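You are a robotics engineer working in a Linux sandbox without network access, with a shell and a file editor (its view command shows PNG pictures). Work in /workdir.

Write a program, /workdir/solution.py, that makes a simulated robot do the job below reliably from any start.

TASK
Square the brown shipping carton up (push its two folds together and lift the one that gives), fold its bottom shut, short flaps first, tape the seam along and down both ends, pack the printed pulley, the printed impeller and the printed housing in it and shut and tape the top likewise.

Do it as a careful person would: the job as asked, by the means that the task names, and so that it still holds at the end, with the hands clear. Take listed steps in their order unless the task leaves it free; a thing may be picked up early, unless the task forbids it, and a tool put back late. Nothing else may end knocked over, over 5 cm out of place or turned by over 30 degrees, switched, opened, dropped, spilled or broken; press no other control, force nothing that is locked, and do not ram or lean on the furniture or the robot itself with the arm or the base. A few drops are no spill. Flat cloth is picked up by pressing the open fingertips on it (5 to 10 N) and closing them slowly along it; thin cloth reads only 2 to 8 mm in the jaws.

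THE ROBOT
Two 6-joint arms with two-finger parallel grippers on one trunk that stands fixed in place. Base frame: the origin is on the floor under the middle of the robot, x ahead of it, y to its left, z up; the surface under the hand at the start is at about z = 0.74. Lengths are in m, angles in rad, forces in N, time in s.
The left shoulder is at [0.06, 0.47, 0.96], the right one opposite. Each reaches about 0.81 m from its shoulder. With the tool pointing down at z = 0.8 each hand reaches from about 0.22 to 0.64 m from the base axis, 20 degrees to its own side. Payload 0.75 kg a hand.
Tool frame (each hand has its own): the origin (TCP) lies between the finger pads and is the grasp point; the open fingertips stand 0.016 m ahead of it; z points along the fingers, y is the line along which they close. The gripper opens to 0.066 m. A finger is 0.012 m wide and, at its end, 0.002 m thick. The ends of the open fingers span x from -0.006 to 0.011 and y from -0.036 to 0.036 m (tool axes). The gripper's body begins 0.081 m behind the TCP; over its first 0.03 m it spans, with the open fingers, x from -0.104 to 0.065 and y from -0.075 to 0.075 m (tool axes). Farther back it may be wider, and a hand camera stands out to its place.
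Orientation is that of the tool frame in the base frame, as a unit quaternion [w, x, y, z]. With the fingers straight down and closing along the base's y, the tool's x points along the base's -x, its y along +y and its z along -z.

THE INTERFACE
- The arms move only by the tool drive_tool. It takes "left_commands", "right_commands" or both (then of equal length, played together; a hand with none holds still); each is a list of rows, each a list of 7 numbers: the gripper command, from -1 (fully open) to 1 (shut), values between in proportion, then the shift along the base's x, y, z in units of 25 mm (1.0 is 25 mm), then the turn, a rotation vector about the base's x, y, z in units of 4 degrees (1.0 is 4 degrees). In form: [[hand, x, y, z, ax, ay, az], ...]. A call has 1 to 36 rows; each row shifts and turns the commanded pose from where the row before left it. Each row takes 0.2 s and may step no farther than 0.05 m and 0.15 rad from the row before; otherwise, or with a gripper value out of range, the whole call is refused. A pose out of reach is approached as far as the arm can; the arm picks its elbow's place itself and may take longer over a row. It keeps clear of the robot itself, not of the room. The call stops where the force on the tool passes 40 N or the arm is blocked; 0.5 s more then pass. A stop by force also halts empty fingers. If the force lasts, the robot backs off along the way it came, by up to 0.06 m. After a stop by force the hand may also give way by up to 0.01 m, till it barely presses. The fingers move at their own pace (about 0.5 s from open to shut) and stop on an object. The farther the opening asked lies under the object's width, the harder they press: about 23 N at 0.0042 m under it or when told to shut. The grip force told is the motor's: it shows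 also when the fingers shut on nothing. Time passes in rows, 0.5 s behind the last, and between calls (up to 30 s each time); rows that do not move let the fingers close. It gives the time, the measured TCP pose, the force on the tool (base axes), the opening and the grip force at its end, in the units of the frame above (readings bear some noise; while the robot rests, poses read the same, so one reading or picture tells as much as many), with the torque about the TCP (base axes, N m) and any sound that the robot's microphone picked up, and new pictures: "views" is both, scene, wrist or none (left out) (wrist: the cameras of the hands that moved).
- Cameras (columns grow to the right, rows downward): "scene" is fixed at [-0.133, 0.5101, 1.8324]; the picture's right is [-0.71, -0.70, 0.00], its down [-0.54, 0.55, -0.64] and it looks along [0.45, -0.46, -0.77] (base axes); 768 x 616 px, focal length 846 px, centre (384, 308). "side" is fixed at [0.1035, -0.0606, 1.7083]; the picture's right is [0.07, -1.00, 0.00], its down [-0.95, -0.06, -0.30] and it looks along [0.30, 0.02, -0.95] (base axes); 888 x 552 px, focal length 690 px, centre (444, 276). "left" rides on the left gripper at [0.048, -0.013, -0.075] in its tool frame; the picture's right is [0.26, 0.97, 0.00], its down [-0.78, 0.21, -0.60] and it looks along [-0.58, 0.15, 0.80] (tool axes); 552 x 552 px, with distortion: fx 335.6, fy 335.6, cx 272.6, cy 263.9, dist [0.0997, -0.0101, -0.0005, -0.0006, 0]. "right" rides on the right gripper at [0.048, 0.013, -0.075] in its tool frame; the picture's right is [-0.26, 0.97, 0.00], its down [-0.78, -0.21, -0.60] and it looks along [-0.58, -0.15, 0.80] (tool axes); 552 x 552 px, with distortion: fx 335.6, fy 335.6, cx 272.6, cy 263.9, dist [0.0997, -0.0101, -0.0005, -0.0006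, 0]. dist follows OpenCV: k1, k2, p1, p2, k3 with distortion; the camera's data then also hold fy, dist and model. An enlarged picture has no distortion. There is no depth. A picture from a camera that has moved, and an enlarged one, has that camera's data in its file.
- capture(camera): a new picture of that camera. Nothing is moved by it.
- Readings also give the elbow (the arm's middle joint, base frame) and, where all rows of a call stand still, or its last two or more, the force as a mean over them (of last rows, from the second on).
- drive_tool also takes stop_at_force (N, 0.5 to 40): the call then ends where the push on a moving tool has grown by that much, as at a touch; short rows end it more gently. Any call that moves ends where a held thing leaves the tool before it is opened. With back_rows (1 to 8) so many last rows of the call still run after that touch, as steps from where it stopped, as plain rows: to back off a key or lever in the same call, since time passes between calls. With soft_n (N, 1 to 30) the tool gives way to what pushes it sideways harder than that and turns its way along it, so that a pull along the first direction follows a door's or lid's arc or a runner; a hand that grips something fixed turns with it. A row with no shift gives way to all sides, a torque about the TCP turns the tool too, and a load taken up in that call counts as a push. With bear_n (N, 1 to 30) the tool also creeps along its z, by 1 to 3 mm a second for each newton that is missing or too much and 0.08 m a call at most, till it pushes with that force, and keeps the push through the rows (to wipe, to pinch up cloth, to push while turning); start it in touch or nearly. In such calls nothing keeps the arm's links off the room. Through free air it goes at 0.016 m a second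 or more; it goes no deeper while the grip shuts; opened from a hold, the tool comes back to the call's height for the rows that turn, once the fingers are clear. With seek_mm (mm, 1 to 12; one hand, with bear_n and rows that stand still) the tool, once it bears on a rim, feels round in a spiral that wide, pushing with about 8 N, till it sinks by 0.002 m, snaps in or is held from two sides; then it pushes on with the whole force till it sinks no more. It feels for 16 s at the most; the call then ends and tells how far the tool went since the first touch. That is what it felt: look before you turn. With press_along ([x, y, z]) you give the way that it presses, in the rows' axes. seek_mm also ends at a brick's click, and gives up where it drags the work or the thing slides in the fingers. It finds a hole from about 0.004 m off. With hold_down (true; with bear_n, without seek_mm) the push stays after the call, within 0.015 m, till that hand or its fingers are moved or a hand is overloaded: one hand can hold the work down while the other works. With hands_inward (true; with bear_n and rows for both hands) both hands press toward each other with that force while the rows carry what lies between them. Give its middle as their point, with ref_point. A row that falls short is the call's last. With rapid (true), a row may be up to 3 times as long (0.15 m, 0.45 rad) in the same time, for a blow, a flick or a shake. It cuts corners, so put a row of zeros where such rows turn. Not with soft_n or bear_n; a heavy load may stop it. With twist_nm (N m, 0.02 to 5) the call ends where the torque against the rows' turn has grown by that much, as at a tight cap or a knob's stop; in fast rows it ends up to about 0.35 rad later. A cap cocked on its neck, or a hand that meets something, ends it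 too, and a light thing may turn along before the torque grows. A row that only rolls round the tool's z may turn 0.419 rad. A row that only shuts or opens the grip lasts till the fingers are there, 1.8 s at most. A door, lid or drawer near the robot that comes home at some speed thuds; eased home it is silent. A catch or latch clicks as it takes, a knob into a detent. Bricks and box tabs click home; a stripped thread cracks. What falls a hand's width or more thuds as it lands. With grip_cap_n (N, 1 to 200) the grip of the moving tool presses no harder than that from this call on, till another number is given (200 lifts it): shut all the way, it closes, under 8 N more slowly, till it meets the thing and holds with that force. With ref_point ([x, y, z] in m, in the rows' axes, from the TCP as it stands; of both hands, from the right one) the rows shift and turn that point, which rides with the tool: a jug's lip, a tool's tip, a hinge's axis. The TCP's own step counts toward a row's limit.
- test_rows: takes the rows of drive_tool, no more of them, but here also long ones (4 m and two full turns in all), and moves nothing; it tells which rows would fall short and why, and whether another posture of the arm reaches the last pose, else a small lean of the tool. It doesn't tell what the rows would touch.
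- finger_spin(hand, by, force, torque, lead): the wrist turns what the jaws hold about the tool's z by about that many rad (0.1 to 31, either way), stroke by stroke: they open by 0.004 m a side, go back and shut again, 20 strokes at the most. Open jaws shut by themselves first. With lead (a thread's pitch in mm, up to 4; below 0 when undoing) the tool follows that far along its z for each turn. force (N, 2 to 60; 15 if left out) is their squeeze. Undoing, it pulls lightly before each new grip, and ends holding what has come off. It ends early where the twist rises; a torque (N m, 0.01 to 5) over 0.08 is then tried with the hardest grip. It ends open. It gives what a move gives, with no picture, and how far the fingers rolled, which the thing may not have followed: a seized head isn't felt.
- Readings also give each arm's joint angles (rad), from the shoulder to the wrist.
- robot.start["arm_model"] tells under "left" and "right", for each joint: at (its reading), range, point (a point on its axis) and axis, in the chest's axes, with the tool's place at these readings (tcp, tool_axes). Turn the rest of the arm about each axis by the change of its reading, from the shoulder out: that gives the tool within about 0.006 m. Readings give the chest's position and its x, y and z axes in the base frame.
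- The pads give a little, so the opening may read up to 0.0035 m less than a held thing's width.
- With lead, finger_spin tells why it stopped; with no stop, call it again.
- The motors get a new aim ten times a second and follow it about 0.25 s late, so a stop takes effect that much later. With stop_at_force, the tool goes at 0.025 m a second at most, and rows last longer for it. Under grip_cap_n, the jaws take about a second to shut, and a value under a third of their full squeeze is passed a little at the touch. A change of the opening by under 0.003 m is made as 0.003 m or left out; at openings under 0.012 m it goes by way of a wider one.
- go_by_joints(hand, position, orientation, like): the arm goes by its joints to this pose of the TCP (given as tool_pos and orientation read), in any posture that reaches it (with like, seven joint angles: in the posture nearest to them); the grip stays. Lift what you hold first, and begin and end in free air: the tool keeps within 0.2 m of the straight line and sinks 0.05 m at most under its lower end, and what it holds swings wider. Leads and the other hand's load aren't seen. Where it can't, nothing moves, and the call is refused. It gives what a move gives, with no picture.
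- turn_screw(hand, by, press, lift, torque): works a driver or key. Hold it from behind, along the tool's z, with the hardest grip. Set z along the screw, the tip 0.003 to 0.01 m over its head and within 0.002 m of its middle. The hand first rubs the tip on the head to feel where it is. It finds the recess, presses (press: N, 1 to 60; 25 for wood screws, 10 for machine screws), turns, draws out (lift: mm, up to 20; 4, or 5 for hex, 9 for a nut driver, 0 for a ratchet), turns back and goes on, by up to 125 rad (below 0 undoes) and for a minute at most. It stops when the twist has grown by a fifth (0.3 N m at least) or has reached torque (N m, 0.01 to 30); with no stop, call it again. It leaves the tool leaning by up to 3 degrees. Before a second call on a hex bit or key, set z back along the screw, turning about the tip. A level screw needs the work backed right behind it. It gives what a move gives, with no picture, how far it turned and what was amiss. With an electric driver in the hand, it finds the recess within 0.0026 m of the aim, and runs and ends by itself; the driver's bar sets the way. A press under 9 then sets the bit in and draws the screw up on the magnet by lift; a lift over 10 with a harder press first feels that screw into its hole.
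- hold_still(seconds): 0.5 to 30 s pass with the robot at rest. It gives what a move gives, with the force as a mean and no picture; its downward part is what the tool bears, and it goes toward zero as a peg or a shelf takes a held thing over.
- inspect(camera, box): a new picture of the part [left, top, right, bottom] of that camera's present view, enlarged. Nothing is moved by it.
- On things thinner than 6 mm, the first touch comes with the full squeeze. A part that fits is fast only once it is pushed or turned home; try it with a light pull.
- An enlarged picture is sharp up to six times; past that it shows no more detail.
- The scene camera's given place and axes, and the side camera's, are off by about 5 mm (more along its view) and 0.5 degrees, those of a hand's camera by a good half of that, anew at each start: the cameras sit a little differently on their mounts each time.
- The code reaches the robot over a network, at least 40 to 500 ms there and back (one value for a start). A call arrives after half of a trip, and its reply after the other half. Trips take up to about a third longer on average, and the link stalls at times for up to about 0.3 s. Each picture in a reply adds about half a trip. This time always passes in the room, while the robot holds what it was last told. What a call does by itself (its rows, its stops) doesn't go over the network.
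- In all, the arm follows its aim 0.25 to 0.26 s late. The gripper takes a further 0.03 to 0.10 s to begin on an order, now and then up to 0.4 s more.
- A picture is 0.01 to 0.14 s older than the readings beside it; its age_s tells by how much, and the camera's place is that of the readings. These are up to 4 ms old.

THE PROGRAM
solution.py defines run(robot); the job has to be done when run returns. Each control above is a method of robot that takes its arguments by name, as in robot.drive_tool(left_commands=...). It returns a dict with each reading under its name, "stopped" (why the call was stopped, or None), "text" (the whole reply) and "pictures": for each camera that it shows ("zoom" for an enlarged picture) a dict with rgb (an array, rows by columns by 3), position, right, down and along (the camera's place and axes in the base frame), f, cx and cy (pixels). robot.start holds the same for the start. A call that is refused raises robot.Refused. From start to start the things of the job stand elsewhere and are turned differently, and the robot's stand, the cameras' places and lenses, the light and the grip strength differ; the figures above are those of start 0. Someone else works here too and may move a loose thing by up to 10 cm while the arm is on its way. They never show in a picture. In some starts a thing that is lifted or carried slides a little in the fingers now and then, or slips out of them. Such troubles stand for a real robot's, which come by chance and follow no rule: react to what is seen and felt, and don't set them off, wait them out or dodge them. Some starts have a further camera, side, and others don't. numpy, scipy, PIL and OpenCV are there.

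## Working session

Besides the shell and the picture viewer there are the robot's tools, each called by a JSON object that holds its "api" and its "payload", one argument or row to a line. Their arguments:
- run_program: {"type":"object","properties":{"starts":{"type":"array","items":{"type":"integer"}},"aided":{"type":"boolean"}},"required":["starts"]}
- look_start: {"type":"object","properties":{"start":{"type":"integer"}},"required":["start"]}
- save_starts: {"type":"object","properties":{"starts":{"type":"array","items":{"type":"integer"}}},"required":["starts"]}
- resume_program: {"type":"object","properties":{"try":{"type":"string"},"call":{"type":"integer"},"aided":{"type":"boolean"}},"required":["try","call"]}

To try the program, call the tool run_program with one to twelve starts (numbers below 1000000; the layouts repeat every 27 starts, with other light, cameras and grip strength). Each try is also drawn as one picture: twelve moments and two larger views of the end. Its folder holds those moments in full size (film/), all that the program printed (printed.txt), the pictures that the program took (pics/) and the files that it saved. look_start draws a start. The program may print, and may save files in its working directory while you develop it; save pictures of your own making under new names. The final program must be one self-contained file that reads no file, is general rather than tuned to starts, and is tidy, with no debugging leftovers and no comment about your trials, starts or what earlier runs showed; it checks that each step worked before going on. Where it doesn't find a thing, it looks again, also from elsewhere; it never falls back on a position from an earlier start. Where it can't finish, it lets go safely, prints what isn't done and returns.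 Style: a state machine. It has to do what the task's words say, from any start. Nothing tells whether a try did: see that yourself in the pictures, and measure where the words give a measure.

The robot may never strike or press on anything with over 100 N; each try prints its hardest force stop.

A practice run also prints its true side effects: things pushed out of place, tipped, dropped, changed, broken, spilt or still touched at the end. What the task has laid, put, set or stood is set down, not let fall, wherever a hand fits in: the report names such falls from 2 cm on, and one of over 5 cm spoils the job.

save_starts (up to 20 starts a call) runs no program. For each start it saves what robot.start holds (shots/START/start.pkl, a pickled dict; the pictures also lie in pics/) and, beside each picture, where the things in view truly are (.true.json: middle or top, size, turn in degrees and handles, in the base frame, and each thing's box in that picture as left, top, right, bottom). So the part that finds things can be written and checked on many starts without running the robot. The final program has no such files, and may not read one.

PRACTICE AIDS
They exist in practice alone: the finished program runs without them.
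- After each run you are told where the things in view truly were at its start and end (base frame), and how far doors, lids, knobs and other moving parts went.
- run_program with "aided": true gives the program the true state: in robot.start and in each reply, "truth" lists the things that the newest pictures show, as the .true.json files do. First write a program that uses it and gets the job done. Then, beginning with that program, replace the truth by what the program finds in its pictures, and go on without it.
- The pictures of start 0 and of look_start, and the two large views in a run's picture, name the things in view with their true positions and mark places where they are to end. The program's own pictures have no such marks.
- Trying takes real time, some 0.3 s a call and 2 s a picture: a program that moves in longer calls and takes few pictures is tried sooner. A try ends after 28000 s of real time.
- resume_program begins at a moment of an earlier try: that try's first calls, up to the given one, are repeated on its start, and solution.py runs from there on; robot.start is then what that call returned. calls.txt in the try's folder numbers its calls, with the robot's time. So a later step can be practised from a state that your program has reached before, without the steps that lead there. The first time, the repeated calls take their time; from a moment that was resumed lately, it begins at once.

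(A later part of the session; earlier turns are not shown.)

```bash
cd /workdir && sed -n 400,810p src/70_job.py
```

```text
        arms.shift({hand: EZ * 0.07 for hand in paths}, step=0.025)

    def square_up(self):
        """Pushes the two folds together, lifts the right one, and folds the walls past square so that they stay."""
        arms, carton = self.arms, self.carton
        way = heading(carton.yaw)
        foot = level(carton.panels()[3 * WALLS.index(carton.rest)].mean(0)) - way * LONG / 2 + EZ * TABLE
        squeeze = 16 + 2 * min(self.visits["square_up", 0] - 1, 3)

        def folds(angle, gap=0.0):
            lean, lift = rad(min(angle, 82)), rad(max(angle - 82, 0))
            return (foot + way * (LONG * math.cos(lift) + CARD + gap) + EZ * (0.0013 + LONG * math.sin(lift)),
                    foot - way * ((WIDE + 0.003) * math.cos(lean) + gap) + EZ * (0.0018 + (WIDE + 0.003) * math.sin(lean)))

        def tools(angle, gap=0.0, rise=0.0):
            left, right = folds(angle, gap)
            thin = axes(slanted(-way, np.interp(angle, [82, 100], [47, 20])), x=-EX)
            return {"left": tip_at(left + EZ * rise, thin),
                    "right": tip_at(right + EZ * rise, leaning(way, np.interp(angle, [15, 85, 135], [53, 40, 25])), (-0.006, 0, 0))}

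        def fold(first, last, force, step=4):
            across = unit(np.subtract(*folds(last))) * force
            arms.follow({hand: [tools(angle)[hand] for angle in stations(first, last, step)[1:]] for hand in HANDS},
                        push={"left": -across if last > 82 else -way * force - EZ * 4, "right": across})

        start = 2 if carton.square < 10 else carton.square
        arms.swing(tools(start, 0.012, 0.08))
        self.confirm_carton()
        arms.grip["left"] = SHUT
        arms.move(tools(start, 0.012, 0.012), step=0.025)
        arms.settle(HANDS)
        arms.move(tools(start, 0.012), step=0.004)
        arms.move(tools(start), step=0.004, push={hand: -EZ * 3 for hand in HANDS})
        if start == 2:
            arms.press({"left": -way * squeeze - EZ * 4, "right": way * squeeze - EZ * 6})
            fold(2, 14, squeeze, 2)
        fold(max(start, 14), max(start, 35), 9)
        if abs((arms.miss("right") - arms.miss("left")) @ way) > 0.016:
            raise Trouble("the right fold did not come up")
        self.expected = carton.but(place=foot + way * LONG / 2, square=85)
        for first, last, force in ((max(start, 35), 80, 6), (80, 96, 7), (96, 112, 7), (112, 135, 8), (135, 110, 4), (110, 84, 1)):
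            fold(first, last, force)
        arms.press(NO_PUSH)
        arms.move(tools(82, 0.03, 0.03), step=0.015)
        arms.shift({hand: EZ * 0.1 + way * 0.03 * SIDE[hand] for hand in HANDS})

    def roll(self):
        """Takes the carton between both hands and rolls it until the end to be shut is up."""
        arms, carton = self.arms, self.carton
        up = carton.pose.R[:, 2] * self.end
        normals = {wall: carton.pose.R @ carton.wall(wall)[2] for wall in WALLS}
        wall = max(WALLS, key=lambda wall: normals[wall][1])
        left, half = unit(level(normals[wall])), (WIDE if wall in LONG_WALLS else LONG) / 2 + CARD
        if left[1] < 0.75:
            raise Trouble("no wall of the carton faces the hands")
        over = up[2] < -0.5
        angle = -math.pi if over else math.copysign(math.pi / 2, -up[0])
        start = placed(*carton.pose.p[:2], bearing(left) - math.pi / 2, carton.pose.p[2] + (-0.015 if over else 0.005))
        high = placed(self.middle, 0, 0, TABLE + 0.185)
        rolled = [Pose(high.p, turn(EY * t)) for t in stations(0, angle, 0.5)]
        motion = rolled[-1] @ start.inverse() + EY * (0.07 if self.end == TOP else 0)
        self.expected = carton.moved(motion)
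        end = motion @ start + (self.expected.pose.p - motion @ carton.pose.p) - EZ * 0.002

        def tools(frame, gap=0.0, dip=10):
            dip *= abs(frame.R[2, 2])
            return {hand: tip_at(frame @ (EY * SIDE[hand] * (half + gap)),
                                 axes(slanted(-SIDE[hand] * frame.R[:, 1], dip), x=frame.R[:, 2] * (1 if over else -1)))
                    for hand in HANDS}

        arms.swing(tools(start + EZ * 0.13, 0.05))
        arms.move(tools(start, 0.025))
        self.confirm_carton()
        arms.move(tools(start), step=0.008)
        arms.press({hand: -left * 9 * SIDE[hand] for hand in HANDS})
        arms.move(tools(start + EZ * 0.05, dip=4), step=0.02)
        arms.move(tools(high, dip=0), step=0.02, push={hand: -EY * 9 * SIDE[hand] for hand in HANDS})
        arms.follow({hand: [tools(frame, dip=0)[hand] for frame in rolled] for hand in HANDS}, twist=0.1)
        arms.move(tools(end + EZ * 0.025), step=0.02)
        arms.move(tools(end), step=0.008)
        arms.press(NO_PUSH)
        arms.move(tools(end, 0.03), step=0.015)
        arms.move(tools(end + EZ * 0.14, 0.06, 20))

    def stance(self):
        """The walls that have to face the hands for the next step, and the carton's place for it."""
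        if self.to_pack():
            return LONG_WALLS, vec(self.middle, 0.07, 0)
        if min(self.carton.upper(SHORT_WALLS)) < 78:
            return SHORT_WALLS, vec(self.middle, 0, 0)
        return LONG_WALLS, vec(self.middle + (0.01 if self.end == TOP else -0.005), -0.03, 0)

    def misfit(self):
        """The turn and the shift that would bring the carton into that stance."""
        walls, place = self.stance()
        angle = wrap((math.pi / 2 if walls == SHORT_WALLS else 0) - self.carton.yaw, math.pi)
        return angle, place - level(self.carton.pose.p)

    def stands_amiss(self):
        angle, shift = self.misfit()
        return abs(angle) > 0.14 or abs(shift[0]) > 0.018 or abs(shift[1]) > 0.035

    def turn(self):
        """Takes the carton by an open flap and slides it round."""
        arms, carton = self.arms, self.carton
        least, shift = self.misfit()
        heights, options = self.heights("carton"), []
        for wall, hand, tilt, flip in itertools.product(WALLS, HANDS, (0, -0.5, 0.5), (1, -1)):
            root, out = carton.hinge(wall)
            flap = carton.flaps[wall, carton.rest]
            along, normal = flap_axes(out, flap)
            grip = Pose(root + along * 0.06, axes(turn(normal * tilt) @ -along, y=normal * flip))
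            for angle in [least] + [least - math.copysign(math.pi, least)] * (abs(least) > 1.2) if -70 < flap < 70 else ():
                path = [grip.about(carton.pose.p, EZ * angle * t) + shift * t for t in np.linspace(0, 1, 13)]
                path = [path[0] - path[0].R[:, 2] * 0.06, *path, path[-1] - path[-1].R[:, 2] * 0.06]
                if (margin := ease(hand, path)) > 0.02:
                    room = min(clearance(heights, pose @ HAND_BODY) for pose in path[1::4])
                    options.append((min(margin, 0.3) + 10 * min(room, 0.04) - abs(flap) / 300 - 0.1 * abs(tilt), hand, angle, path))
        if not options:
            raise Trouble("no flap is within reach")
        _, hand, angle, path = max(options, key=lambda option: option[0])
        arms.swing({hand: path[0] + EZ * 0.04})
        self.confirm_carton()
        arms.grip[hand] = opening(0.04)
        arms.move({hand: path[0]})
        arms.move({hand: path[1]}, step=0.02)
        arms.set_grip({hand: SHUT})
        self.expected = carton.but(place=carton.pose.p + shift, yaw=carton.yaw + angle)
        arms.follow({hand: path[1:-1]}, step=0.02, twist=0.09)
        arms.set_grip({hand: opening(0.04)})
        arms.move({hand: path[-1]}, step=0.025)

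    # ---- the flaps

    def bend(self, walls, touch, angles, step=5):
        """Both hands lead their flaps through the angles; touch(hand, root, out, angle) gives a pose and a push."""
        hinges = {hand: self.carton.hinge(wall) for hand, wall in self.carton.facing(walls).items()}
        count = max(len(stations(*angles[hand], step)) for hand in HANDS)
        steps = {hand: [touch(hand, *hinges[hand], angle) for angle in np.linspace(*angles[hand], count)] for hand in HANDS}
        self.arms.follow({hand: [pose for pose, _ in steps[hand]] for hand in HANDS},
                         pushes={hand: [push for _, push in steps[hand]] for hand in HANDS})

    def reach_flaps(self, walls, touch, gap, rise, grips):
        """Brings the fingers against the flaps from a gap away, and gives the flaps' angles."""
        arms, facing = self.arms, self.carton.facing(walls)
        angles = {hand: self.carton.flaps[facing[hand], self.carton.rest] for hand in HANDS}

        def tools(gap):
            return {hand: touch(hand, *self.carton.hinge(facing[hand]), angles[hand], gap)[0] for hand in HANDS}

        arms.swing({hand: pose + EZ * rise for hand, pose in tools(gap).items()})
        self.confirm_carton()
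        arms.grip.update(grips)
        arms.move(tools(0.013))
        arms.settle(HANDS)
        arms.move(tools(0), step=0.006)
        return angles

    def check_lag(self, what):
        if max(norm(self.arms.miss(hand)) for hand in HANDS) > 0.022:
            raise Trouble("the %s flaps do not follow" % what)

    def fold_short(self):
        """Folds both short flaps far into the carton with one finger each, so that they spring back to level."""
        def touch(hand, root, out, angle, gap=0.0, force=0.33):
            lever, (along, normal) = np.interp(angle, [50, 90, 150], [0.062, 0.05, 0.046]), flap_axes(out, angle)
            R = axes(slanted(-out, np.interp(angle, [0, 60, 120, 155], [55, 69, 69, 80])), x=-np.cross(out, EZ) * SIDE[hand])
            pose = tip_at(root + along * lever + normal * (CARD / 2 + gap), R, (0, -0.034 * np.sign(R[:, 1] @ out), 0))
            return pose, -normal * force / lever * np.interp(angle, [0, 50], [0.5, 1])

        angles = self.reach_flaps(SHORT_WALLS, touch, 0.05, 0.04, {hand: OPEN for hand in HANDS})
        self.expected = self.carton.but(flaps={(wall, self.carton.rest): 90 for wall in SHORT_WALLS})
        for last in (100, 153):
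            self.bend(SHORT_WALLS, touch, {hand: (angles[hand], last) for hand in HANDS})
            self.check_lag("short")
            angles = {hand: last for hand in HANDS}
        self.bend(SHORT_WALLS, lambda *place: touch(*place, force=0), {hand: (148, 75) for hand in HANDS})
        self.arms.shift({hand: EZ * 0.1 + EY * 0.04 * SIDE[hand] for hand in HANDS})

    def spread(self):
        """Bends the long flaps outward, so that a hand fits between them."""
        def touch(hand, root, out, angle, gap=0.0, force=0.33):
            along, normal = flap_axes(out, angle)
            R = axes(slanted(-out, np.interp(-angle, [0, 90], [86, 65])), x=-np.cross(out, EZ) * SIDE[hand])
            pose = tip_at(root + along * 0.058 - normal * (CARD / 2 + gap), R, (0, -0.033 * np.sign(R[:, 1] @ out), 0))
            return pose, normal * force / 0.058 * np.interp(-angle, [0, 50], [0.5, 1])

        angles = self.reach_flaps(LONG_WALLS, touch, 0.013, 0.06, {hand: OPEN for hand in HANDS})
        self.expected = self.carton.but(flaps={(wall, TOP): -47 for wall in LONG_WALLS})
        self.bend(LONG_WALLS, touch, {hand: (angles[hand], -90) for hand in HANDS})
        self.bend(LONG_WALLS, lambda *place: touch(*place, gap=0.004, force=0), {hand: (-88, -40) for hand in HANDS})
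        self.arms.shift({hand: EZ * 0.1 for hand in HANDS})

    def fold_long(self):
        """Folds both long flaps shut, the right one first, and leaves the left hand's fingers astride the seam."""
        def touch(hand, root, out, angle, gap=0.0):
            ahead = np.cross(out, EZ) * SIDE[hand]
            if hand == "right":
                along, normal = flap_axes(out, angle)
                R, back = leaning(-out, 22), 0.008
                corner = (-0.006 * np.sign(R[:, 0] @ normal), 0, 0)
            else:
                along, normal = flap_axes(out, angle)
                first, last = axes(slanted(-out, 50), x=-ahead), leaning(ahead, 55)
                R = Pose(root, first).toward(Pose(root, last), np.interp(angle, [10, 80], [0, 1])).R
                back = np.interp(angle, [10, 40], [0.024, 0.03])
                corner = (np.interp(angle, [10, 40], [0, 0.006]), 0.019 * np.sign(R[:, 1] @ out), 0)
            pose = tip_at(root - ahead * back + along * 0.058 + normal * (CARD / 2 + gap), R, corner)
            return pose, -normal * 0.4 / 0.058

        arms, carton = self.arms, self.carton
        angles = self.reach_flaps(LONG_WALLS, touch, 0.05, 0.03, {"left": opening(0.036), "right": SHUT})
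        for ends in ((30, 30), (70, 90), (90, 90)):
            ends = {hand: max(end, angles[hand]) for hand, end in zip(HANDS, ends)}
            self.bend(LONG_WALLS, touch, {hand: (angles[hand], ends[hand]) for hand in HANDS})
            self.check_lag("long")
            angles = ends
        arms.press({"left": -EZ * 16, "right": np.zeros(3)})
        arms.shift({"right": vec(0, -0.08, 0.06)})
        self.withdraw(["right"])
        shut = carton.but(square=90, flaps={(wall, carton.rest): 90 for wall in WALLS})
        seen = fit_carton(self.pictures(["right"]), shut, LONG_WALLS)[1]
        self.carton = self.expected = seen
        if min(seen.upper(LONG_WALLS)) < 78:
            raise Trouble("the long flaps are not held shut")
        return "take_gun"

    # ---- the tape

    def gun_arc(self, gun, degrees):
        """The hand lifts the handle while the roller stays on the table, so that the gun swings in the fingers."""
        grip = gun @ gun_hold(90, -0.048, 0.025)
        return [grip + gun.R @ vec(1 - math.cos(rad(angle)), 0, math.sin(rad(angle))) * 0.2 for angle in degrees]

    @staticmethod
    def within_wrist(gun):
        """The gun's pose, turned about the grip just so far that the wrist can follow."""
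        grip = gun @ gun_hold(90).p
        for angle in sorted(range(-16, 17), key=abs):
            turned = gun.about(grip, EZ * rad(angle))
            if ease("right", [turned @ gun_hold(90) + turned.R @ vec(0.06, 0, 0.2) * t for t in (0, 0.5, 1)]) > 0.07:
                return turned
        raise Trouble("the tape gun is out of reach")

    def grip_gun(self):
        """Looks for the gun, and shuts the fingers on its handle with the hand's camera toward the roll."""
        arms = self.arms
        for choice in range(4):
            views = self.peer("right", self.gun.p, choice) if choice < 3 else self.sweep(["right"])
            found = find_gun(views, around(self.gun.p, 0.18) if choice < 2 else WORKTOP)
            if found is None:
                continue
            self.gun, gun = found, self.within_wrist(found)
            grip, = self.gun_arc(gun, [0])
            arms.swing({"right": grip + EZ * 0.13})
            arms.move({"right": grip + EZ * 0.07})
            found = find_gun(self.pictures(["right"]), around(gun.p, 0.15))
            if found is None or norm(found @ gun_hold(90).p - self.gun @ gun_hold(90).p) < 0.012:
                break
            self.gun = found
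            arms.move({"right": grip + EZ * 0.13})
        else:
            raise Trouble("the tape gun is not seen")
        arms.grip["right"] = opening(0.05)
        arms.move({"right": grip + EZ * 0.04})
        arms.settle(["right"])
        arms.move({"right": grip}, step=0.015)
        self.held["right"] = "gun"
        arms.set_grip({"right": SHUT})
        self.check_hold("right")
        return gun

    def lift_gun(self):
        arms, gun = self.arms, self.grip_gun()
        arms.load["right"], self.hold = (3.5, vec(0.05, 0, 0.05)), gun_hold(42)
        path = self.gun_arc(gun, range(10, 51, 10))
        arms.follow({"right": path + [path[-1] + EZ * 0.05]}, step=0.02, rest=3)
        self.check_hold("right")

    def see_hold(self):
        """Measures how the gun sits in the hand."""
        arms = self.arms
        self.check_hold("right")
        self.hold = fit_hold(self.pictures(["right"]), arms.pose("right"), self.hold)
        arms.load["right"] = 3.5, self.hold.inverse() @ vec(0.02, -0.005, 0.025)
        arms.contact["right"] = self.hold.inverse() @ ROLLER

    def gun_tool(self, along, up, lean, aside=0.0):
        """The hand's pose for the roller so far along the seam and above it, the gun leaning back by so many degrees."""
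        R = turn(-EY * rad(lean)) @ np.column_stack([-EZ, EX, -EY])
        return self.seam @ Pose(vec(along, self.drift + aside, up) - R @ ROLLER, R) @ self.hold

    def take_gun(self):
        arms = self.arms
        undisturbed = self.gun is self.home
        self.lift_gun()
        if undisturbed:
            self.home = self.gun
        top = self.carton.pose.p[2] + CREASE["front"] + CARD / 2
        self.seam, self.drift = placed(*self.carton.pose.p[:2], wrap(self.carton.yaw, math.pi), top), 0.0
        arms.swing({"right": GUN_ALOFT})
        arms.swing({"right": self.gun_tool(0.09, 0.03, FAR_LEAN, -0.22)})
        self.see_hold()
        arms.follow({"right": [self.gun_tool(0.145, 0.02, FAR_LEAN, aside) for aside in (-0.12, 0)]})
        return "tape_far_wall"

    def lead_roller(self, points, step=0.012, steer=0.0):
        """Leads the roller through points (along, up, lean, push along, push up). True if tape was heard to run."""
        arms = self.arms
        arms.follow({"right": [self.gun_tool(*point[:3]) for point in points]}, step=step, twist=0.08,
                    pushes={"right": [self.seam.R @ vec(point[3], 0, point[4]) for point in points]})
        self.check_hold("right")
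        self.drift -= steer * (self.seam.inverse() @ arms.pose("right") @ arms.contact["right"])[1]
        return arms.heard("rip")

    def tape_wall(self, side, lean, depths):
        """Rolls over an end wall, harder each time, until tape has been heard to run all the way."""
        heard = 0
        for push in (5.5, 6.5, 8):
            self.lead_roller([(side * (AT_WALL + 0.018), depths[0], lean, 0, 0)])
            self.arms.settle(["right"])
            self.lead_roller([(side * AT_WALL, depths[0], lean, 0, 0), (side * AT_WALL, depths[0], lean, -2.5 * side, 0)], 0.006)
            heard += self.arms.heard("rip")
            heard += sum(self.lead_roller([(side * AT_WALL, depth, lean, -push * side, side)], 0.007) for depth in depths)
            if heard >= 2:
                return
        raise Trouble("the tape does not take on the end wall")

    def tape_far_wall(self):
        self.tape_wall(1, FAR_LEAN, (-0.056, -0.04, -0.022))
        self.lead_roller([(AT_WALL, -0.01, FAR_LEAN, -3, 1), (AT_WALL + 0.002, 0, FAR_LEAN, 0, 2), (AT_WALL + 0.002, 0.026, FAR_LEAN, 0, 2)])
        return "tape_seam"

    def tape_seam(self):
        """Rolls toward the robot; once the first length holds the flaps, the left hand moves over to the rim."""
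        arms, heard = self.arms, 0
        self.lead_roller([(0.104, 0.026, 15, 0, 0)], steer=0.7)
        self.lead_roller([(0.102, ROLLER_RADIUS, 13, 0, 0), (0.102, ROLLER_RADIUS, 13, 0, -8)], 0.007, 0.5)
        heard += arms.heard("rip")
        for along in np.arange(0.08, -0.11, -0.02):
            if 0.03 < along < 0.05:
                self.hold_rim()
            heard += self.lead_roller([(along, ROLLER_RADIUS, 8, -1.5, -8)], steer=0.6)
        if heard < 6:
            raise Trouble("the tape does not take on the seam")
        self.lead_roller([(-0.1, ROLLER_RADIUS, 10, 0, 0), (-0.103, 0.024, 10, 0, 0), (-AT_WALL - 0.018, 0.022, 30, 0, 0)])
        return "tape_near_wall"

    def hold_rim(self):
        arms = self.arms
        rim = self.seam @ tip_at(vec(0, 0.062, 0.001), leaning(-EY, 45), (0.006, 0, 0))
        arms.press({"left": np.zeros(3)})
        arms.shift({"left": vec(-0.01, 0.02, 0.03)})
        arms.grip["left"] = OPEN
        arms.move({"left": rim + vec(0, 0.01, 0.025)})
        arms.move({"left": rim}, step=0.012)
        arms.press({"left": -EZ * 14})

    def tape_near_wall(self):
        self.tape_wall(-1, NEAR_LEAN, (-0.018, -0.036, -0.056))
        return "cut"

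    def cut(self):
        """Tilts the gun until its teeth part the tape."""
        arms = self.arms
        flush = self.gun_tool(-AT_WALL, -0.052, 39)
        teeth = flush @ self.hold.inverse() @ TEETH
        for lean in range(51, 20, -5):
            arms.move({"right": flush.about(teeth, self.seam.R[:, 1] * rad(39 - lean))}, twist=0.05,
                      push={"right": self.seam.R @ vec(4, 0, -2)})
            if arms.heard("snap"):
                break
        else:
            raise Trouble("the tape does not part")
        self.laid = True
        arms.press({"right": np.zeros(3)})
        arms.shift({"right": self.seam.R @ vec(-0.02, 0, 0.01)}, step=0.01)
        arms.shift({"right": EZ * 0.09}, step=0.025)
        arms.press({"left": np.zeros(3)})
        arms.shift({"left": vec(0, 0.04, 0.08)})
        self.withdraw(["left"])
        arms.shift({"right": vec(0.08, -0.15, 0)})
        return "return_gun"

    def return_gun(self):
        """Lays the gun back where it lay: roller first, then the handle swings down."""
        arms = self.arms
        if "right" not in self.held:
            self.lift_gun()
        self.check_hold("right")
        home = self.within_wrist(self.home)
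        path = self.gun_arc(home, (48, 40, 30, 20, 10, 0))
        if arms.goal("right").p[1] > -0.33:
            arms.swing({"right": GUN_ALOFT})
        arms.swing({"right": path[0] + EZ * 0.09})
        arms.move({"right": path[0] + EZ * 0.015}, step=0.02)
        arms.load["right"] = 1.5, np.zeros(3)
        arms.follow({"right": path}, step=0.012)
        arms.load["right"], arms.contact["right"] = (0.0, np.zeros(3)), EZ * TIP
        self.release("right", 0.05)
        arms.shift({"right": EZ * 0.12})
        self.gun = find_gun(self.peer("right", home.p), around(home.p, 0.15)) or home


def run(robot):
    Job(robot).run()
```

```bash
cd /workdir && cat dev/h.py dev/mk.sh dev/p.sh dev/lib.py dev/shots.py dev/old.py mont.py summ.py; ls runs | tail -5; ls runs/044_start15 | head -30; du -sh runs; df -h . | tail -1
```

```text
# ---- dev harness
import pickle,time,os,base64,zlib,traceback
np.set_printoptions(precision=4,suppress=True,linewidth=190)
TR={}; LOG=[]; RESUME=None
class Proxy:
    def __init__(s,robot,n=0): s._r=robot; s.n=n; s.start=robot.start; s.Refused=robot.Refused; s.arms=None
    def __getattr__(s,k):
        f=getattr(s._r,k)
        def g(**a):
            s.n+=1; r=f(**a)
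            if r.get('truth'):
                for t in r['truth']: t['call']=s.n; TR[t['name'].replace('brown shipping ','')]=t
            if k=='drive_tool' and s.arms is not None:
                LOG.append(dict(n=s.n,opt={x:y for x,y in a.items() if 'commands' not in x},sent={h:(s.arms.sent[h].p,s.arms.sent[h].R) for h in HANDS},aim=dict(s.arms.aim),zero=dict(s.arms.zero),r={x:y for x,y in r.items() if x not in('pictures','truth')}))
            return r
        return g
def freeze(o):
    if isinstance(o,Proxy): return {'__cls__':'Proxy'}
    if isinstance(o,dict): return {k:freeze(v) for k,v in o.items() if k not in('pictures','truth')}
    if isinstance(o,(list,tuple)): return type(o)(freeze(v) for v in o)
    if type(o).__name__=='View': return None
    if type(o).__name__ in globals() and hasattr(o,'__dict__'): return {'__cls__':type(o).__name__,**freeze(o.__dict__)}
    return o
def thaw(o,robot):
    if isinstance(o,dict):
        if o.get('__cls__')=='Proxy': return robot
        if '__cls__' in o:
            c=globals()[o['__cls__']]; x=c.__new__(c); x.__dict__.update({k:thaw(v,robot) for k,v in o.items() if k!='__cls__'}); return x
        return {k:thaw(v,robot) for k,v in o.items()}
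    if isinstance(o,(list,tuple)): return type(o)(thaw(v,robot) for v in o)
    return o
def ck(J,name): pickle.dump((J.robot.n,name,freeze(J)),open('ck_%03d_%s.pkl'%(J.robot.n,name),'wb'))
def tr(J,tag='',cam='side',quiet=False):
    r=J.robot.capture(camera=cam); c=TR.get('carton')
    if not quiet: print(tag,'#%d'%J.robot.n,'| C',c and (c['centre'],c['yaw'],c['tilt']),' '.join(sorted(''.join(w[0] for w in k.split()[1:3])+'=%g'%v['now'] for k,v in TR.items() if 'now' in v and v['call']==J.robot.n and abs(v['now'])>.4 and 'back wall' not in k)))
    return r
def show(J,tag='',hands=HANDS):
    a=J.arms
    print(tag,'#%d t=%.0f'%(J.robot.n,a.reading['clock']),*['%s p%s miss%s F%s'%(h[0],np.round(a.pose(h).p,3),np.round(a.miss(h)*1e3).astype(int),np.round(a.reading[h+'_ft_force']).astype(int)) for h in hands],a.reading['stopped'] or '')
class Bag: pass
def run_steps(robot,steps):
    robot=Proxy(robot); names=[s.__name__ for s in steps]; i=0
    if RESUME:
        robot.n,name,J=pickle.loads(zlib.decompress(base64.b64decode(RESUME))); J=thaw(J,robot); A=Arms(robot); A.__dict__.update(J.arms.__dict__); J.arms=A; i=names.index(name)+1
    else:
        J=Bag(); J.robot=robot; J.arms=Arms(robot)
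    robot.arms=J.arms
    try:
        for s in steps[i:]:
            s(J); ck(J,s.__name__)
    except Exception: traceback.print_exc(file=__import__('sys').stdout)
    pickle.dump(LOG,open('log.pkl','wb'))
def calibrate(J):
    arms=J.arms; views=[]
    for k in range(6):
        arms.swing({'left':SURVEY[(k+3)%6],'right':SURVEY[k]},rest=1,views='wrist')
        views+=[View(h,arms.reading['pictures'][h],arms) for h in HANDS]
    arms.swing({h:PARK for h in HANDS})
    views+=[View(c,J.robot.capture(camera=c)['pictures'][c],arms) for c in('scene','side')]
    cal=Calibration(views); print('cal',cal.run(),np.degrees(cal.zero['left']).round(2),np.degrees(cal.zero['right']).round(2)); J.errors=cal.errors
    for h in HANDS: arms.set_zero(h,cal.zero[h])
def truth_carton(since,old=None):
    C=old.copy() if old else Carton(Pose(np.zeros(3),np.eye(3))); C.pose=Pose(np.zeros(3),np.eye(3)); pts={}
    for k,t in TR.items():
        w=k.split()
        if w[0]!='carton' or t['call']<since or 'centre' not in t: continue
        if len(w)==1: pts['front']=t['centre']
        elif w[2]=='wall': pts[w[1]]=t['centre']; C.square=180-t['now'] if w[1]=='back' else t['now']
        else: key=(w[1],TOP if w[2]=='top' else BOTTOM); pts[key]=t['centre']; C.flaps[key]=t['now']
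    Q=C.panels(); a=np.array([Q[k].mean(0) for k in pts]); b=np.array([pts[k] for k in pts])
    if len(a)<3 or np.linalg.svd(a-a.mean(0))[1][1]<.01: return None
    R=Rotation.align_vectors(b-b.mean(0),a-a.mean(0))[0].as_matrix(); C.pose=Pose(b.mean(0)-R@a.mean(0),R); C.res=np.abs(C.pose@a-b).max()
    return C
def cs(C):
    return 'C%s x%s z%s sq=%.0f bot(f,l,b,r)=%s top=%s'%(C.pose.p.round(3),C.pose.R[:,0].round(2),C.pose.R[:,2].round(2),C.square,[round(C.flaps[w,BOTTOM]) for w in WALLS],[round(C.flaps[w,TOP]) for w in WALLS])
def tr(J,tag='',cams=('side',),quiet=False):
    n=J.robot.n+1
    for cam in cams: J.robot.capture(camera=cam)
    C=truth_carton(n,getattr(J,'C',None))
    if C is None: J.robot.capture(camera='scene'); C=truth_carton(n,getattr(J,'C',None))
    if C: J.C=C
    if not quiet: print(tag,'#%d'%J.robot.n,cs(C)+(' RES %.3f'%C.res if C.res>.002 else '') if C else 'not seen')
    return J.C
LOOKAT={h:Pose(vec(.34,.30*SIDE[h],1.03),axes(slanted(-SIDE[h]*EY,80),x=-EZ)) for h in HANDS}
def park(J,hands=HANDS):
    A=J.arms; A.swing({h:LOOKAT[h] for h in hands})
    for h in hands:
        if not A.anchored[h]: A.anchor(h,A.solve(h,LOOKAT[h]))
def look(J,tag,cams=('side','scene','left','right')):
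    park(J); n=J.robot.n+1; V=[]
    for c in cams:
        v=View(c,J.robot.capture(camera=c)['pictures'][c],J.arms); v.correct(J.arms.zero,J.errors); V.append({k:(x.__dict__ if isinstance(x,Pose) else x) for k,x in v.__dict__.items()})
    C=truth_carton(n,getattr(J,'C',None)); assert C,'not seen'
    J.C=C; print(tag,'#%d'%J.robot.n,cs(C))
    pickle.dump((tag,V,freeze(C),dict(TR),freeze({h:J.arms.pose(h) for h in HANDS})),open('look_%03d.pkl'%J.robot.n,'wb'))
    return C
def ring(c,r,z): return np.array([[c[0]+r*math.cos(t),c[1]+r*math.sin(t),z] for t in np.linspace(0,2*math.pi,25)])
def gun_lines(G):
    L=[ring((.0355,.009),.054,z) for z in(.004,.053)]+[ring((.142,-.051),.012,z) for z in(.004,.053)]+[np.array([[.1295,-.0255,.004],[.1295,-.0255,.053]]),np.array([[-.153,-.0185,.029],[-.033,-.0185,.029]])]
    return [G@l for l in L]
def snap(J,cam,at=None,size=.12,lines=()):
    v=View(cam,J.robot.capture(camera=cam)['pictures'][cam],J.arms) if cam in HANDS or cam not in J.__dict__.setdefault('fixed',{}) or J.fixed[cam] is None else J.fixed[cam]
    v.correct(J.arms.zero,J.errors)
    if cam not in HANDS: J.fixed[cam]=v
    im=v.rgb.copy(); px=v.pixel
    if at is not None:
        H,W=im.shape[:2]; c=v.pixel(at); r=size*v.focal[0]/norm(at-v.pose.p); b=np.clip([c[0]-r,c[1]-r,c[0]+r,c[1]+r],0,[W,H,W,H]).astype(int)
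        z=View('zoom',J.robot.inspect(camera=cam,box=b.tolist())['pictures']['zoom'],J.arms); z.pose=(v.pose@v.told.inverse())@z.told; im=z.rgb.copy(); px=z.pixel
    for l in lines: cv2.polylines(im,[px(l).round().astype(np.int32)],False,(255,0,255),1,cv2.LINE_AA)
    cv2.imwrite('ov_%03d.png'%J.robot.n,im[...,::-1])
#!/bin/bash
# usage: dev/mk.sh [-r checkpoint.pkl] files...
cd /workdir; R=""
if [ "$1" = "-r" ]; then R=$2; shift 2; fi
cat "$@" > solution.py
if [ -n "$R" ]; then python - "$R" >> solution.py <<'P'
import sys,zlib,base64
print("\nRESUME=%r"%base64.b64encode(zlib.compress(open(sys.argv[1],'rb').read())).decode())
P
fi
python -m py_compile solution.py
#!/bin/bash
# print the newest run's output compactly
d=$(ls -d /workdir/runs/* | tail -1); [ -n "$3" ] && d=$(ls -d /workdir/runs/$3*); echo $d $(date +%H:%M) $(cd $d; ls ck_* 2>/dev/null)
sed 's/np.float64//g; s/ top=\[0, 0, 0, 0\]//; s/bot(f,l,b,r)=\[0, 0, 0, 0\]//; s/(f,l,b,r)//; s/  */ /g; s/\[ /[/g; s/ \]/]/g; s/0\././g' $d/printed.txt | sed -n "${1:-1},${2:-60}p"
import pickle,sys,glob,json,os
for f in sorted(glob.glob('/workdir/src/*.py')): exec(open(f).read())
from PIL import Image
np.set_printoptions(precision=3,suppress=True,linewidth=190)
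exec(open('/workdir/dev/lib.py').read())
class FakeRobot:
    def __init__(s,st): s.start=st
def shot(n):
    st=pickle.load(open('/workdir/shots/%d/start.pkl'%n,'rb')); A=Arms(FakeRobot(st))
    V={k:View(k,p,A) for k,p in st['pictures'].items()}; T={}
    for k in V:
        for t in json.load(open('/workdir/shots/%d/pics/000_%s.true.json'%(n,k)))['things']: T.setdefault(t['name'].replace('brown shipping ','').replace('printed ',''),{}).update(t)
    return V,T
exec(open('/workdir/dev/lib.py').read())
import time
def oldlook(f):
    tag,V,C,TR,H=pickle.load(open(f,'rb')); W=[]
    for d in V:
        v=View.__new__(View); v.name=d['name']; v.focal=d['focal']; v.centre=d['centre']; v.rgb=d['rgb']; v.layers={}; v.size=np.array(v.rgb.shape[1::-1]); v.pose=Pose(**d['pose'])
        if d['dist'].any(): v.rgb=cv2.undistort(v.rgb,np.vstack([np.column_stack([np.diag(v.focal),v.centre]),EZ]),d['dist'])
        W.append(v)
    c=Carton(TOP,(0,0),0,C['square'],C['flaps']); c.pose=Pose(C['pose']['p'],C['pose']['R']); return tag,W,c.moved(Pose(np.zeros(3),np.eye(3))),c
def diff(a,b):
    return '%s d%s yaw%.1f sq%.0f/%.0f'%(a.rest if a.rest==b.rest else (a.rest,b.rest),np.round((a.pose.p-b.pose.p)*1e3).astype(int),deg(wrap(a.yaw-b.yaw)),a.square,b.square)+('' if a.rest in WALLS or b.rest in WALLS else ' f%s/%s'%(np.round(a.upper(WALLS)).astype(int),np.round(b.upper(WALLS)).astype(int)))
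def panel(W,cs,size=300,mask='brown',r=.2):
    top=[];bot=[]
    for v in W:
        c=v.pixel(cs[0].pose.p); R=r*v.focal[0]/norm(cs[0].pose.p-v.pose.p); k=size/2/R; M=np.array([[k,0,size/2-k*c[0]],[0,k,size/2-k*c[1]]])
        im=cv2.warpAffine(v.rgb,M,(size,size)); m=cv2.warpAffine(((v.evidence(mask)+1)*127).astype(np.uint8),M,(size,size)); m=np.dstack([m]*3)
        for C,col in zip(cs,((255,0,255),(0,160,255))):
            for q in C.panels(): cv2.polylines(m,[(v.pixel(q)*k+M[:,2]).round().astype(np.int32)],True,col,1,cv2.LINE_AA)
        top.append(im); bot.append(m)
    return np.vstack([np.hstack(top),np.hstack(bot)])
import sys
from PIL import Image
# usage: mont.py out cols width files...
out,cols,w=sys.argv[1],int(sys.argv[2]),int(sys.argv[3]); fs=sys.argv[4:]
ims=[Image.open(f).convert('RGB') for f in fs]
ims=[i.resize((w,int(i.height*w/i.width)),Image.LANCZOS) for i in ims]
rows=[ims[i:i+cols] for i in range(0,len(ims),cols)]
H=sum(max(i.height for i in r) for r in rows)
W=Image.new('RGB',(cols*w,H)); y=0
for r in rows:
    for k,i in enumerate(r): W.paste(i,(k*w,y))
    y+=max(i.height for i in r)
W.save(out)
import json,pickle,glob
for s in range(27):
    th={}
    for c in ['scene','side','left','right']:
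        try: t=json.load(open(f'shots/{s}/pics/000_{c}.true.json'))
        except: continue
        for x in t['things']: th.setdefault(x['name'],x)
    st=pickle.load(open(f'shots/{s}/start.pkl','rb'))
    def f(n):
        x=th.get(n)
        if not x: return '--'
        return f"{x['centre'][0]:.2f},{x['centre'][1]:.2f},{x.get('yaw'):.0f}"
    c=th['brown shipping carton']
    print(s,'C',f('brown shipping carton'),c['size'],c['foot_top_z'][0],th['brown shipping carton inside']['size'],'G',f('blue tape gun'),'P',f('printed pulley'),'I',f('printed impeller'),'H',f('printed housing'),'L',f('leaflet'),list(st['pictures']).__len__(), [n for n in th if not any(k in n for k in ['carton','gun','printed','leaflet'])])
040_start15
041_start15
042_start15
043_start15
044_start15
calls.txt
ck_174_far.pkl
film
film.png
log.pkl
ov_163.png
ov_170.png
pics
printed.txt
solution.py
763M	runs
/dev/vda        252G  2.5G   79G   4% /
```

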